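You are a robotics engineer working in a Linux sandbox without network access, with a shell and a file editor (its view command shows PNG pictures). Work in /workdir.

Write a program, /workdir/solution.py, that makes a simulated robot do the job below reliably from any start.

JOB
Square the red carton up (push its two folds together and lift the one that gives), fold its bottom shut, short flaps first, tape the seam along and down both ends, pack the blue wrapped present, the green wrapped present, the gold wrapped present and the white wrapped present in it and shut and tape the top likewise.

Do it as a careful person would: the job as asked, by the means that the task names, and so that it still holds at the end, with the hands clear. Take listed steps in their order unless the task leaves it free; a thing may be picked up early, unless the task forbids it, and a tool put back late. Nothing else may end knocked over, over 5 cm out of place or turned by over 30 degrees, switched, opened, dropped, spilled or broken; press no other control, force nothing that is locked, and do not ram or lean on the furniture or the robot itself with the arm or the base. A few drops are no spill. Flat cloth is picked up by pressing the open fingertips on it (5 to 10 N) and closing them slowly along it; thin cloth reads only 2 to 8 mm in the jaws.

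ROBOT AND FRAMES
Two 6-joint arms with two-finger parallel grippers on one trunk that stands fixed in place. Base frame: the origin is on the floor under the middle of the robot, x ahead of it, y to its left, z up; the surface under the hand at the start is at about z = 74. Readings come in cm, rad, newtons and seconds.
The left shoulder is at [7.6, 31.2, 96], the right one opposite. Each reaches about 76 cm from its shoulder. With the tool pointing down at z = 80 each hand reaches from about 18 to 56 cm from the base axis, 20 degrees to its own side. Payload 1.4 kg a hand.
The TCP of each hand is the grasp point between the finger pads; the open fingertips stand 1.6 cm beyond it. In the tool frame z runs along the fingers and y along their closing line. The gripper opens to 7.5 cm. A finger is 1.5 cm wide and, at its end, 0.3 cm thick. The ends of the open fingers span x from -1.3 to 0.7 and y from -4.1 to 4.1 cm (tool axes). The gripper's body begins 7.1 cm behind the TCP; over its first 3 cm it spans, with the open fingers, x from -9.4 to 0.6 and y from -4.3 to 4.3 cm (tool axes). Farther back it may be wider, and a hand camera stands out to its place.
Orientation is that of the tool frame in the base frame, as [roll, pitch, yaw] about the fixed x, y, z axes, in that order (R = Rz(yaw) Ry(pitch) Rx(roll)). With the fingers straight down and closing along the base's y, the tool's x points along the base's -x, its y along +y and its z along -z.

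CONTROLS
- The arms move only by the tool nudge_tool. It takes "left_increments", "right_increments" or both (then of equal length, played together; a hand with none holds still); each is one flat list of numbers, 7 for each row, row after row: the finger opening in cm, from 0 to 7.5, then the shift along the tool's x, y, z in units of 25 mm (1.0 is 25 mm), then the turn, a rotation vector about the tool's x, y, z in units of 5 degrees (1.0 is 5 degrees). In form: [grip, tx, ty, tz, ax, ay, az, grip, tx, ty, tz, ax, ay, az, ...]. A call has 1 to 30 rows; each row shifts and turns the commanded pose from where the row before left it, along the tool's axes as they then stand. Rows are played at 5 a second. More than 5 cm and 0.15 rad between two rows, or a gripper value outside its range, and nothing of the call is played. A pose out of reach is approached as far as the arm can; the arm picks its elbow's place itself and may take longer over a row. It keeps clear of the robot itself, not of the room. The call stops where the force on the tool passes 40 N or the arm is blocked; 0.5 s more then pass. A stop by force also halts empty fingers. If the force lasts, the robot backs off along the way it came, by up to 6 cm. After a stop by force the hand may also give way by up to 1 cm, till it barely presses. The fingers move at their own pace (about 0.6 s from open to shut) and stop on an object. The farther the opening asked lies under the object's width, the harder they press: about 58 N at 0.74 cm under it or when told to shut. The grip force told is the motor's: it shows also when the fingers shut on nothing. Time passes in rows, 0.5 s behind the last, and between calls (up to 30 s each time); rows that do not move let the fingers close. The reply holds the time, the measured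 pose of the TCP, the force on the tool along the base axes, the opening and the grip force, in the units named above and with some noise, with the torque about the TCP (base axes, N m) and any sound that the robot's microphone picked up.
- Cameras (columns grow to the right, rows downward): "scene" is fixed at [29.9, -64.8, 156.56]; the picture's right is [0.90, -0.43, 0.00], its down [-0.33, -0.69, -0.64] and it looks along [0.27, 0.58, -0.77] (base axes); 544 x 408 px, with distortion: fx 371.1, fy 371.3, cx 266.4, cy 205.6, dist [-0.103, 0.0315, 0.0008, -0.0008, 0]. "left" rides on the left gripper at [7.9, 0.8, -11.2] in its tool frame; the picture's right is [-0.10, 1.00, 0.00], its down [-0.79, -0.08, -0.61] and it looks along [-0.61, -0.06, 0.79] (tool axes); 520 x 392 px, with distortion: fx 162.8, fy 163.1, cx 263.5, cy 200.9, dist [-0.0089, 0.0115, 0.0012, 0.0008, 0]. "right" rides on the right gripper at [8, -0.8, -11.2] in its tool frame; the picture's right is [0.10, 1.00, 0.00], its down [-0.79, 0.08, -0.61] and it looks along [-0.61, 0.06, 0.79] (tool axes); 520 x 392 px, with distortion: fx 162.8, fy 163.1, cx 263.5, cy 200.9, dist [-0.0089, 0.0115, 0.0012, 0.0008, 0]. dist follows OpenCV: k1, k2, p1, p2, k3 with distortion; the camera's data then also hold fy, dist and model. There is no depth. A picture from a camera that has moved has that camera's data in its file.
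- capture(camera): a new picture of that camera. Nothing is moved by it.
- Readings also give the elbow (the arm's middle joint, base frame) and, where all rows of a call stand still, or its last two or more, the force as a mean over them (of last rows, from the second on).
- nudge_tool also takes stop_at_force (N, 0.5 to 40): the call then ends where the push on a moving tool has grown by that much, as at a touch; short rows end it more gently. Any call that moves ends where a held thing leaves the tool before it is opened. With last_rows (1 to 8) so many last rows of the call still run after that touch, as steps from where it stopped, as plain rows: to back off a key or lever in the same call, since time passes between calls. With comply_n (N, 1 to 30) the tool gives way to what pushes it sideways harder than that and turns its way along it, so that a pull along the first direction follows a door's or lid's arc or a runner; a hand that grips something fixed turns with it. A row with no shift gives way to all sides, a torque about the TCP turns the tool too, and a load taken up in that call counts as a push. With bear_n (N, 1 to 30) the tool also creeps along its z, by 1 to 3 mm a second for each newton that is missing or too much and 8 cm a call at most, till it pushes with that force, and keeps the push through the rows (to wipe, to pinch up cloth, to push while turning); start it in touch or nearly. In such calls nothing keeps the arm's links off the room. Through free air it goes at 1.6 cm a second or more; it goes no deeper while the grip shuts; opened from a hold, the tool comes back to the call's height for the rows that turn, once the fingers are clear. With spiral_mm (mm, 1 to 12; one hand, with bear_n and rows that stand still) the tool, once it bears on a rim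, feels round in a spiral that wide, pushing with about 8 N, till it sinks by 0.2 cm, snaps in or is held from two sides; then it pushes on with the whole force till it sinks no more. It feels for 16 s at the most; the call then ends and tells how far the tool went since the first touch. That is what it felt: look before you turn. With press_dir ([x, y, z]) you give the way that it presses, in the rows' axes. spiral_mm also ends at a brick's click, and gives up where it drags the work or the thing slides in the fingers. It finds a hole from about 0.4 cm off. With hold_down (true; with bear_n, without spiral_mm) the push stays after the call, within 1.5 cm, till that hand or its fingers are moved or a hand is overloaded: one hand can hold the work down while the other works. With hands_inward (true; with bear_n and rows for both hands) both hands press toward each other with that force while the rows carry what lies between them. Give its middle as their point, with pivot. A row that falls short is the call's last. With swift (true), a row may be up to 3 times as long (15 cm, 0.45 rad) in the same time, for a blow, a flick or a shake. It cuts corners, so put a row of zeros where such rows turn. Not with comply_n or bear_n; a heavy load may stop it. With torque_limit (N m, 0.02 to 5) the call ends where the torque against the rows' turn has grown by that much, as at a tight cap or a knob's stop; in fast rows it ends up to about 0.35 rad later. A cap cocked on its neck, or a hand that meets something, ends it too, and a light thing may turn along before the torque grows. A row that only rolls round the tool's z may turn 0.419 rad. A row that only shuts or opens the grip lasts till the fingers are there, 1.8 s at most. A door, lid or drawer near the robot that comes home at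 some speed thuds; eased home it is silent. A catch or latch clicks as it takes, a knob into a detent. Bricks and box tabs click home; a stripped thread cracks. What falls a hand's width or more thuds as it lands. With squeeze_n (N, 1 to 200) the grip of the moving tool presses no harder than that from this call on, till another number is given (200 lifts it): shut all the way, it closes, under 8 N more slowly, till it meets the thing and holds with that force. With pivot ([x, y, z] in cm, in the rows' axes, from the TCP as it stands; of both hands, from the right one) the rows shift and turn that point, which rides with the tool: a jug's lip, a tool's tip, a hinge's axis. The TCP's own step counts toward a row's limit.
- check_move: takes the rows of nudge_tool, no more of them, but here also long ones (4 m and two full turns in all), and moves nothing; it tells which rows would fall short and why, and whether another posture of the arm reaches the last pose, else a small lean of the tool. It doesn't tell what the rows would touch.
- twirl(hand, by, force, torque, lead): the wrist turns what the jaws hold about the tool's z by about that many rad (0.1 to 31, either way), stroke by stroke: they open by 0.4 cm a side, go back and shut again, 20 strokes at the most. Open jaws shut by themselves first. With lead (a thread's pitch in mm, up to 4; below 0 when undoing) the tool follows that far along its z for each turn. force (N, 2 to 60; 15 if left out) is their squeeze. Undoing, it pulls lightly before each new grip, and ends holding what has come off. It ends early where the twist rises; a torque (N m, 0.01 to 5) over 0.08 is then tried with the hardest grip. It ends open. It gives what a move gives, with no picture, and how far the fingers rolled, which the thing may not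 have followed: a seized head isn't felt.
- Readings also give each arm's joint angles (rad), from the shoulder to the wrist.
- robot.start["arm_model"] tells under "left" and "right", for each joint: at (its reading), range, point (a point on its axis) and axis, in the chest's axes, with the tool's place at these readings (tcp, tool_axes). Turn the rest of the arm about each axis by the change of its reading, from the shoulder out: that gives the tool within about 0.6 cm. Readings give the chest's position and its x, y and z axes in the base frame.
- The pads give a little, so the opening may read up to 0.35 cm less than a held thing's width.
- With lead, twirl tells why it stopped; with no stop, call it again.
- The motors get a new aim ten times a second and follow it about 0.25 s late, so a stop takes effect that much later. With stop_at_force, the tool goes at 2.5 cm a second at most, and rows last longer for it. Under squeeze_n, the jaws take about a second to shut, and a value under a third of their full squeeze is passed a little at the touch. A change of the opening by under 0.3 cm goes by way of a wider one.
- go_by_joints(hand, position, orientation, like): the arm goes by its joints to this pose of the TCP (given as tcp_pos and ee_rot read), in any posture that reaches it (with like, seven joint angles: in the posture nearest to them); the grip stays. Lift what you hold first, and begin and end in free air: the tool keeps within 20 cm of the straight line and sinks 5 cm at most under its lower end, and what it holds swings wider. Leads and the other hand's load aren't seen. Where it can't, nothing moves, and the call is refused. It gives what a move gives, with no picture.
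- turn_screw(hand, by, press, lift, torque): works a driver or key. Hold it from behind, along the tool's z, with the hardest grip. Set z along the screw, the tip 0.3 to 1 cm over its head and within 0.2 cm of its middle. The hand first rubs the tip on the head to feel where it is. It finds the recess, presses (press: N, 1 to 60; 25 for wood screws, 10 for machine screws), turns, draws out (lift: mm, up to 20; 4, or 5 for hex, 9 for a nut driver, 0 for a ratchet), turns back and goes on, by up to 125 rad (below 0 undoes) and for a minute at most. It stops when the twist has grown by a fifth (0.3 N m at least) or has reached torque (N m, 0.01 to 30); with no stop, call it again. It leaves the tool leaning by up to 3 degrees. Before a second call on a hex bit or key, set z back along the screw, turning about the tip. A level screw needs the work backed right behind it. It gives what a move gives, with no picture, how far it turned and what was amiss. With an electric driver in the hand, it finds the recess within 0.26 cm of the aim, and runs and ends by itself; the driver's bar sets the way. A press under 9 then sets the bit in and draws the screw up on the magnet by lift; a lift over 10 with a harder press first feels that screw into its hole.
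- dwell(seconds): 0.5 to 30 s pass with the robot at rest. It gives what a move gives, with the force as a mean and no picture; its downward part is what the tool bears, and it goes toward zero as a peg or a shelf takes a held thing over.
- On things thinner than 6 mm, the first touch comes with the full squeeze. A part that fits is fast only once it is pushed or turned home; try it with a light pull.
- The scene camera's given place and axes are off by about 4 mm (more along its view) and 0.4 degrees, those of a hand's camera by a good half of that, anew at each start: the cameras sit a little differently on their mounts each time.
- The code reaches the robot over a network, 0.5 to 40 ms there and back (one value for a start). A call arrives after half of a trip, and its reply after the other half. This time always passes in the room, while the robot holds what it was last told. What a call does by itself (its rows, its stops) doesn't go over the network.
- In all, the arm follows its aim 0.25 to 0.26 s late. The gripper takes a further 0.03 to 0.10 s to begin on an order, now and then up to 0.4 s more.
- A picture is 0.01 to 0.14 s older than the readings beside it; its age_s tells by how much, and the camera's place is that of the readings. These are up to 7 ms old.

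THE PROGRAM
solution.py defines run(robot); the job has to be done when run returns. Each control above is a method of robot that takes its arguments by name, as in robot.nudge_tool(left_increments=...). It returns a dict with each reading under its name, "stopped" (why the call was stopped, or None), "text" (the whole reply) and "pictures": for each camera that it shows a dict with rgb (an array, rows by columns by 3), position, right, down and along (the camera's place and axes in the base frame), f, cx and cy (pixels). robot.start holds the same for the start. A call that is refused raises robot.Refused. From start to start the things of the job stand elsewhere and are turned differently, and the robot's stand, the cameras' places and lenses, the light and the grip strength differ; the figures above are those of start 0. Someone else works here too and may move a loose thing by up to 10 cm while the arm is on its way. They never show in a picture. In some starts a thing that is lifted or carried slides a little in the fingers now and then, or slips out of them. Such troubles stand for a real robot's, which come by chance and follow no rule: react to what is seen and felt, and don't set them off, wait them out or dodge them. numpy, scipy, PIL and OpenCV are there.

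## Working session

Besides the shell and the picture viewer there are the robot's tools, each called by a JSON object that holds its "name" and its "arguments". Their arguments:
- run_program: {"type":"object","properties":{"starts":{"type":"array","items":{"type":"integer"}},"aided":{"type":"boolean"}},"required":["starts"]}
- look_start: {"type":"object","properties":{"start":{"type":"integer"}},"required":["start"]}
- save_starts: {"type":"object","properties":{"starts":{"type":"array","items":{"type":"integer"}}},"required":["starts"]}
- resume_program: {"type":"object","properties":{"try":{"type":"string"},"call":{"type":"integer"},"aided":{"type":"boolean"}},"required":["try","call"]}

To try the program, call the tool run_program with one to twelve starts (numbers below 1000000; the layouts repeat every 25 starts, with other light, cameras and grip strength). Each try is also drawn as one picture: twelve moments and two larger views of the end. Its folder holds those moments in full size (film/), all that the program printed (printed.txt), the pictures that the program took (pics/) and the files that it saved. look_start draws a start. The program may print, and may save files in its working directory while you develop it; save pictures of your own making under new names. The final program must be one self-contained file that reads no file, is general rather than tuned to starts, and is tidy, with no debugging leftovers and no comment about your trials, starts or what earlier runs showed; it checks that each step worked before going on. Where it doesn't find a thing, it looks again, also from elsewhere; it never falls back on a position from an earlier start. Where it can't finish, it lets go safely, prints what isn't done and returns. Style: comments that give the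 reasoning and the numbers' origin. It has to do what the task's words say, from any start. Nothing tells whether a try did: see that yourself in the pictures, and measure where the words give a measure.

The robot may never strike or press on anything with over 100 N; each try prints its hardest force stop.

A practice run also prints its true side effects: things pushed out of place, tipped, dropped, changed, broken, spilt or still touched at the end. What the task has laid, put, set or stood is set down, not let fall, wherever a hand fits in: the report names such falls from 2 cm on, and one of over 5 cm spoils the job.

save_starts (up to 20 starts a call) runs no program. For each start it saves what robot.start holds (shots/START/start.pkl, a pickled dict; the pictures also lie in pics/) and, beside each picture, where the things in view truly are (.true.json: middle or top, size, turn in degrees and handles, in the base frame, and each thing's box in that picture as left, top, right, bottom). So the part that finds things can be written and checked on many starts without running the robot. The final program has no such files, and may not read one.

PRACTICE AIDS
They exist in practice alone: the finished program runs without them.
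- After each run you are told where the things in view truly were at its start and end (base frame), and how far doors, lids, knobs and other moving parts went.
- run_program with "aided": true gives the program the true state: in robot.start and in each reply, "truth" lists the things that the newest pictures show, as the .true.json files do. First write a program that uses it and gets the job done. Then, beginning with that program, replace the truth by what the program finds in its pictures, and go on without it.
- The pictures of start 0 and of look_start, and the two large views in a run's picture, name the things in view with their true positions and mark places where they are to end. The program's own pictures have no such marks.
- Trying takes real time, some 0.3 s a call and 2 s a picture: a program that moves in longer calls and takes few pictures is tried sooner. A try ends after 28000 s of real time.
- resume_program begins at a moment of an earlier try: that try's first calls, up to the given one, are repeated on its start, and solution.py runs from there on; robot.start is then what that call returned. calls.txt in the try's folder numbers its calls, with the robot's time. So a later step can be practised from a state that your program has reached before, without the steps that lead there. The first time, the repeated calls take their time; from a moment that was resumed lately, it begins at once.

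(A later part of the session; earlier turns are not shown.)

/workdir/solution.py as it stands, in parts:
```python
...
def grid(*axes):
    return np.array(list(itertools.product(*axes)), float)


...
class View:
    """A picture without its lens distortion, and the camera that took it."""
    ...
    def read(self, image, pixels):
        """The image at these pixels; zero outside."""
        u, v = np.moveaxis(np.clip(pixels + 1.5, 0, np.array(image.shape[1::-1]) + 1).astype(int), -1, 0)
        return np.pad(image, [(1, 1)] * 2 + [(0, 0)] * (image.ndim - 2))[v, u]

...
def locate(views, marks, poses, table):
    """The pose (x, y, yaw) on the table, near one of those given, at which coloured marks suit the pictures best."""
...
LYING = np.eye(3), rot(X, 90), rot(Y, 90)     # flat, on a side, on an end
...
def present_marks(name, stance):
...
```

View /workdir/view/a.jpg

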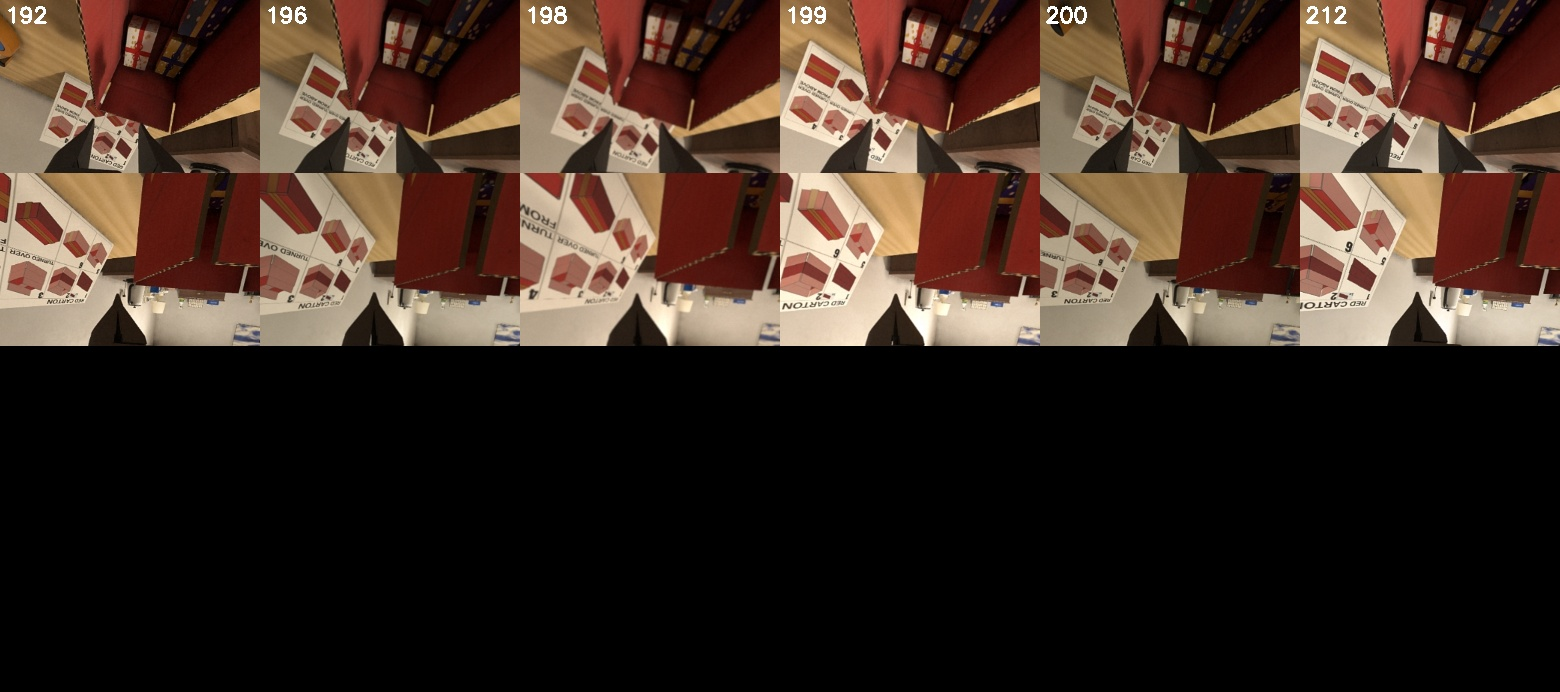

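View /workdir/view/b.jpg

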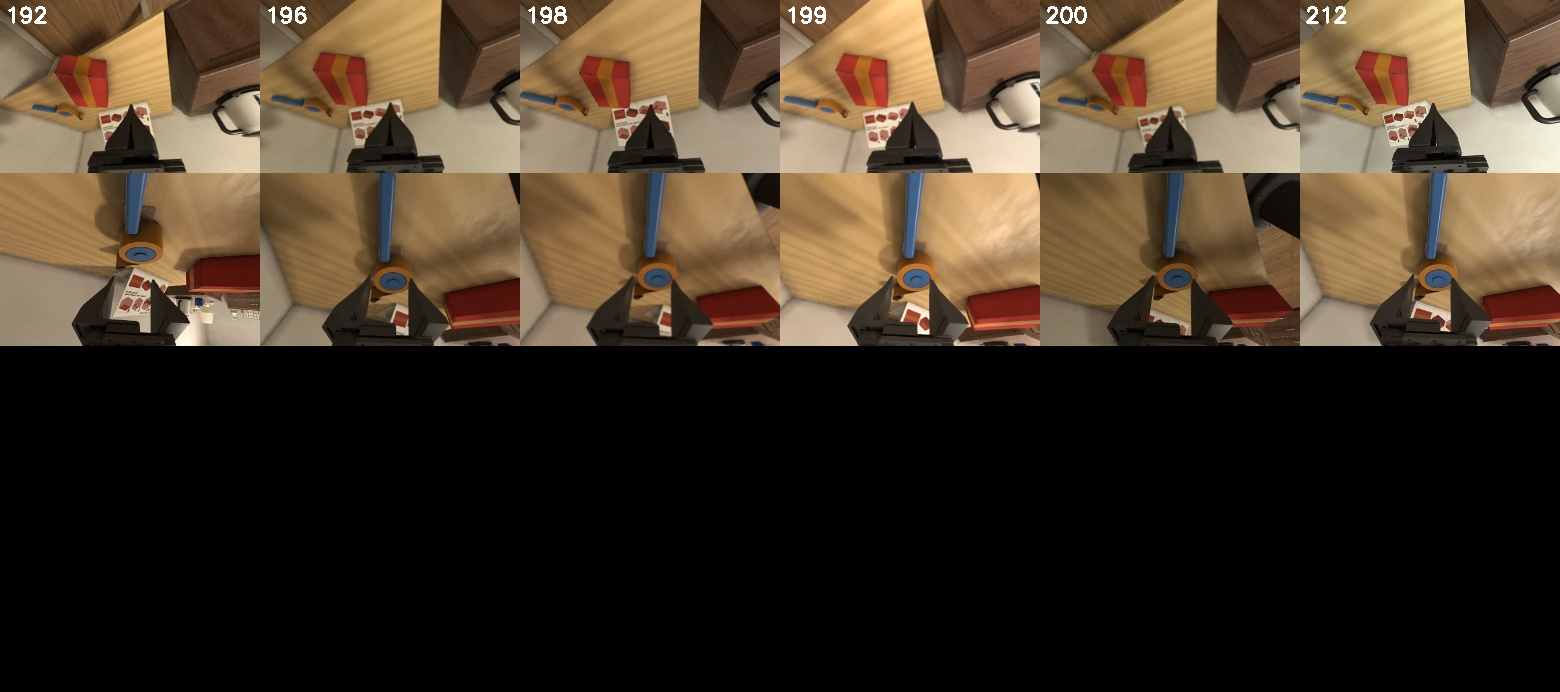

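```bash
cd /workdir; cat /tmp/ver.py; cat /tmp/g214.py; ls runs/082_start214 | head; cat runs/082_start214/printed.txt | tail -30; ls runs/082_start214/pics | grep png | tail -70 | tr '\n' ' '; sed -n 1040,1100p solution.py
```

```text
import cv2,numpy as np,glob,json,sys
run=sys.argv[1]; S=[int(x) for x in sys.argv[2:]]
def pics(s):
    out=[]
    for f in sorted(glob.glob('runs/%s_start%d/pics/*.png'%(run,s)),key=lambda f:int(f.split('/')[-1].split('_')[0])):
        out.append((int(f.split('/')[-1].split('_')[0]),f.split('_')[-1][:-4],f,json.load(open(f[:-4]+'.json'))))
    return out
A=[];B=[]
for s in S:
    P=pics(s)
    # pictures from within the carton: right camera, alone (no scene picture just before)
    ins=[p for k,p in enumerate(P) if p[1]=='right' and P[k-1][0]<p[0]-1 and 30<p[3]['position'][0]<40 and -22<p[3]['position'][1]<-8 and 96<p[3]['position'][2]<106]
    k=P.index(ins[-1]); after=[p for p in P[k+1:] if p[1]=='right'][:3]
    t=[cv2.resize(cv2.imread(p[2])[:260,90:480],(260,173)) for p in (ins[-1],after[2])]
    t=np.vstack(t); cv2.putText(t,str(s),(5,22),0,.7,(255,255,255),2); A.append(t)
    t=[cv2.resize(cv2.imread(p[2])[:300,35:485],(260,173)) for p in [p for p in P if p[1]=='left'][-1:]+[p for p in P if p[1]=='right'][-1:]]
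    t=np.vstack(t); cv2.putText(t,str(s),(5,22),0,.7,(255,255,255),2); B.append(t)
for n,X in (('a',A),('b',B)):
    X+= [X[0]*0]*(12-len(X)); cv2.imwrite('view/%s.jpg'%n,np.vstack([np.hstack(X[i:i+6]) for i in (0,6)]))
import sys,json,glob,cv2,numpy as np
G={'__name__':'offline'}; exec(open('/workdir/solution.py').read(),G); globals().update({k:v for k,v in G.items() if k!='__name__'})
def load(f):
    j=json.load(open(f[:-4]+'.json')); j['rgb']=cv2.imread(f)[...,::-1].copy(); return j
F=[f for f in sorted(glob.glob('runs/082_start214/pics/*.png')) if int(f.split('/')[-1][:3])>330 and 'scene' not in f]
ims=[]
for f in F:
    p=load(f)
    if p['position'][2]>99 or p['position'][1]<-5 or len(ims)>=4: continue
    v=View(p,np.array(p['position']))
    a=locate([v],present_marks('green',LYING[0]),grid(np.arange(-13,14)+41,np.arange(-13,14)+14,np.arange(0,180,20)),74.)
    b=locate([v],present_marks('green',LYING[0]),np.array([40.5,14.1,101])+grid(range(-2,3),range(-2,3),(-10,0,10)),74.)
    print(f[-13:],p['position'],a[0].round(1),'%.2f'%a[1],b[0].round(1),'%.2f'%b[1])
    t=cv2.resize(cv2.imread(f),(390,294)); cv2.putText(t,f[-13:],(5,285),0,.6,(0,255,255),2); ims.append(t)
for s in (194,197,214,220):
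    ims+=[ims[0]*0]*(4-len(ims))
    t=cv2.resize(cv2.imread('runs/082_start%d/film.png'%s)[600:,53:586],(390,294)); cv2.putText(t,str(s),(5,285),0,.8,(0,255,255),2); ims.append(t)
cv2.imwrite('view/a.jpg',np.vstack([np.hstack(ims[i:i+4]) for i in (0,4)]))
calls.txt
film
film.png
pics
printed.txt
solution.py
Beginning an action anew, because the hand missed the green present.
Beginning an action anew, because the hand missed the green present.
Beginning an action anew, because the green present cannot be reached.
Beginning an action anew, because the green present cannot be reached.
Beginning an action anew, because the green present cannot be reached.
Beginning an action anew, because the green present cannot be reached.
Beginning an action anew, because the green present cannot be reached.
Beginning an action anew, because the green present cannot be reached.
Beginning an action anew, because the green present cannot be reached.
Stopped while packing the green present: the green present cannot be reached. Not done: packing the green present, packing the gold present, packing the white present, folding the top shut, taping the top, putting the tape gun back.
349_right.png 353_scene.png 354_left.png 355_right.png 360_scene.png 361_left.png 362_right.png 365_scene.png 366_left.png 367_right.png 372_scene.png 373_left.png 374_right.png 377_scene.png 378_left.png 379_right.png 386_scene.png 387_left.png 388_right.png 391_right.png 398_scene.png 399_right.png 411_right.png 414_right.png 416_right.png 427_scene.png 428_left.png 429_right.png 432_right.png 434_right.png 444_scene.png 445_left.png 446_right.png 448_left.png 452_right.png 458_scene.png 459_left.png 460_right.png 462_left.png 466_right.png 472_scene.png 473_left.png 474_right.png 476_left.png 480_right.png 486_scene.png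 487_left.png 488_right.png 490_left.png 494_right.png 500_scene.png 501_left.png 502_right.png 504_left.png 508_right.png 514_scene.png 515_left.png 516_right.png 518_left.png 522_right.png 528_scene.png 529_left.png 530_right.png 532_left.png 536_right.png 542_scene.png 543_left.png 544_right.png 546_left.png 550_right.png                 view.hide(box.corners())
        found = []
        for view, stance in itertools.product(views, ((1, -1) if gun else LYING)[:None if name in self.tumbled else 1]):
            pose, score = locate([view], gun_marks(stance) if gun else present_marks(name, stance), poses, self.table)
            # In doubt, a present that may have tumbled lies the same way up as before.
            if name in self.tumbled and not gun:
                score += .12 * np.allclose(abs(stance @ PRESENTS[name][0]), self.sizes[name])
            # Of the pictures that show it, one from close by tells its place best.
            if score > (.6 if gun else .4):
                found.append((score - norm(view.place - self.spot(pose)) / 60, pose, stance))
        if not found:
            return False
        _, pose, stance = max(found, key=lambda one: one[0])
        if gun:
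            self.gun_up = stance
        else:
            self.sizes[name] = abs(stance @ PRESENTS[name][0])
        self.note(name, pose)
        return True

    def search(self, name, arm, last):
        """Looks for a present or the gun from several places about where it last was. Tells whether it was found."""
        for x, y in ((last[0] - 8, last[1]), (34, last[1] + 12), (34, last[1] - 12), (48, last[1] / 2)):
            with contextlib.suppress(Trouble):
                self.hover(arm, np.array([np.clip(x, 30, 50), y, self.table + 28]))
            if self.find(name, [self.view(arm), self.view()]):
                return True
        return False

    def still_there(self, name, view):
        """Whether a present shows where it last lay. A shine on the paper may wash out much of its colour, so half the score will do."""
        if name == 'gun' or name in self.tumbled:
            return False
        poses = self.places[name] + grid(range(-2, 3), range(-2, 3), (-10, 0, 10))
        pose, score = locate([view], present_marks(name, LYING[0]), poses, self.table)
        if score > .2:
            self.note(name, pose)
        return score > .2

    def spy(self, name, arm):
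        """Finds a present or the gun anew, from where the hand is, or else from other places."""
        view, last = self.view(arm), self.places[name]
        if not (self.find(name, [view], last) or self.still_there(name, view) or self.search(name, arm, last)):
            raise Trouble('the %s is not to be found' % called(name))


def flat_carton(job, views):
    """Finds the flat carton. Its slits, 16 cm from one fold and 22 from the other, tell which way round it lies."""
    guesses = []
    for view in views[1:]:
        red = view.on_level(np.argwhere(view.carton_mask())[:, ::-1], job.table + 1)
        if len(red) > 500:
            middle, (a, b), yaw = cv2.minAreaRect(red[:, :2].astype(np.float32))
            guesses.append(Carton([*middle, wrap(yaw + 90 * (b > a) + 90, 180) - 90, 2] + [0] * 8, ON_LONG_WALL, job.table))
    doubt = np.r_[5, 5, 20, np.zeros(9)]
    share, carton, errors = job.match(views, guesses, doubt) if guesses else (0, None, None)
    if share < .6:
        raise Trouble('the flat carton is not to be seen')

    def slit(along):
        spots = grid(along + np.arange(-1.4, 1.5, .2), np.r_[-12:-5.5:.5, 6:12.5:.5], [0]) @ rot(Z, carton.yaw).T
```

```bash
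cd /workdir; cat > /tmp/g214b.py <<'E'
import sys,json,glob,cv2,numpy as np
G={'__name__':'offline'}; exec(open('/workdir/solution.py').read(),G); globals().update({k:v for k,v in G.items() if k!='__name__'})
def load(f):
    j=json.load(open(f[:-4]+'.json')); j['rgb']=cv2.imread(f)[...,::-1].copy(); return j
ims=[]
for n in ('388_right','391_right','399_right','411_right','414_right','416_right','429_right','432_right','434_right','446_right','448_left','452_right'):
    f='runs/082_start214/pics/%s.png'%n
    p=load(f); v=View(p,np.array(p['position']))
    a=locate([v],present_marks('green',LYING[0]),grid(np.arange(-13,14)+41,np.arange(-13,14)+14,np.arange(0,180,20)),74.)
    b=locate([v],present_marks('green',LYING[0]),np.array([40.5,14.1,101])+grid(range(-2,3),range(-2,3),(-10,0,10)),74.)
    print(n,np.round(p['position'],1),a[0].round(1),'%.2f'%a[1],b[0].round(1),'%.2f'%b[1])
    t=cv2.resize(cv2.imread(f),(390,294)); cv2.putText(t,n,(5,285),0,.6,(0,255,255),2); ims.append(t)
cv2.imwrite('view/a.jpg',np.vstack([np.hstack(ims[i:i+4]) for i in (0,4,8)]))
E
timeout 120 python3 /tmp/g214b.py; sed -n '405,445p' runs/082_start214/calls.txt | cut -c1-200
```

```text
388_right [ 30.4  -8.2 106.5] [ 38.7  16.1 104.2] 0.53 [ 38.8  16.1 104.6] 0.53
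391_right [40.3  6.3 87.2] [ 37.    7.  149.7] 0.00 [37.5 11.1 80.7] 0.00
399_right [ 37.1 -16.2 101.3] [ 37.   16.  -10.3] 0.00 [37.5 11.1 80.7] 0.00
411_right [ 35.9 -16.7 103. ] [ 34.    3.  -10.3] 0.00 [ 37.5  13.1 108.2] 0.00
414_right [43.   1.  89.3] [ 36.1  14.8 105.5] 0.61 [37.6 15.1 83. ] -0.05
416_right [40.8  1.  88.6] [ 36.2  14.9 105.6] 0.44 [37.6 15.4 83.8] -0.10
429_right [ 19.6 -39.6 114.3] [28.  25.  77.2] 0.00 [43.5 16.8 91.8] -0.22
432_right [41.1  1.9 89.4] [39.1 15.9 99.8] 0.24 [39.1 15.9 99.8] 0.24
434_right [42.6  3.1 88.3] [ 39.   15.9 100.5] 0.25 [ 39.1  16.  100.5] 0.25
446_right [ 19.7 -39.7 114.4] [ 28.   24.5 152.2] 0.00 [43.4 13.5 81.9] -0.75
448_left [ 29.8  12.8 110.8] [43.4 17.6 96.2] 0.62 [43.3 17.1 95.2] 0.30
452_right [44.3  2.5 89.3] [ 42.    1.5 -10.3] 0.00 [41.8 17.  95.4] 0.18
405 727.7 s nudge_tool
406 729.5 s nudge_tool
407 734.8 s nudge_tool
408 737.1 s nudge_tool
409 737.1 s capture
410 737.2 s capture
411 737.3 s capture
412 739.0 s nudge_tool
413 739.1 s capture
414 740.4 s nudge_tool
415 743.7 s nudge_tool
416 749.2 s nudge_tool
417 749.2 s capture
418 750.5 s nudge_tool
419 752.3 s nudge_tool
420 754.2 s nudge_tool
421 758.8 s nudge_tool
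422 761.1 s nudge_tool
423 761.1 s capture
424 761.2 s capture
425 761.3 s capture
426 763.0 s nudge_tool
427 763.0 s capture
428 764.4 s nudge_tool
429 767.7 s nudge_tool
430 773.4 s nudge_tool
431 773.4 s capture
432 774.5 s nudge_tool
433 776.3 s nudge_tool
434 778.0 s nudge_tool
435 780.4 s nudge_tool
436 784.7 s nudge_tool
437 784.8 s capture
438 784.8 s capture
439 784.9 s capture
440 786.7 s nudge_tool
441 786.7 s capture
442 788.1 s nudge_tool
443 791.3 s nudge_tool
444 797.0 s nudge_tool
445 797.0 s capture
```

View /workdir/view/a.jpg

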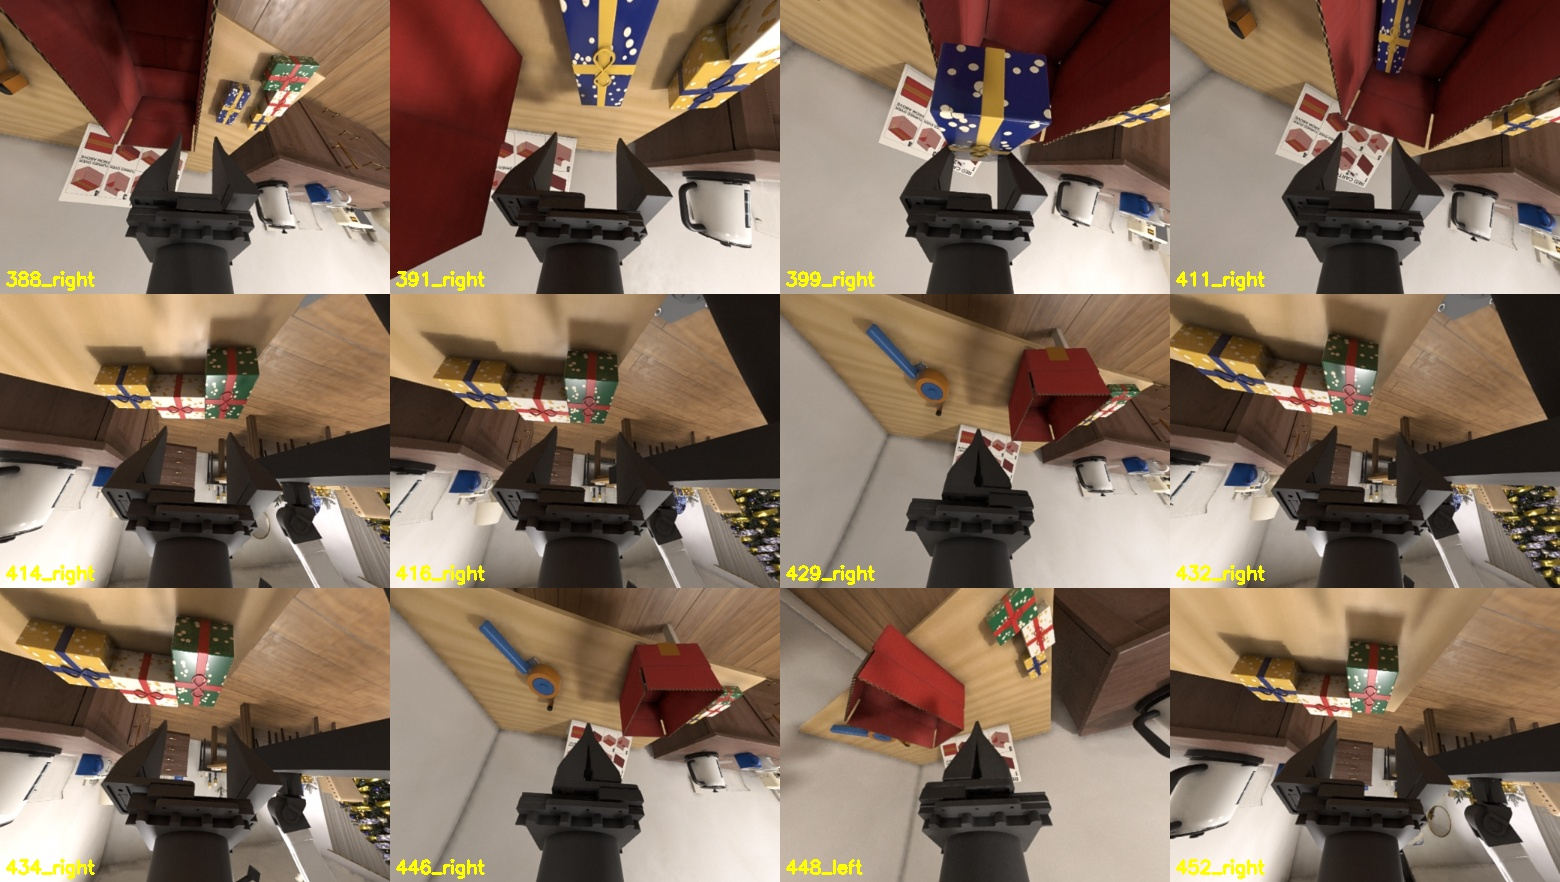

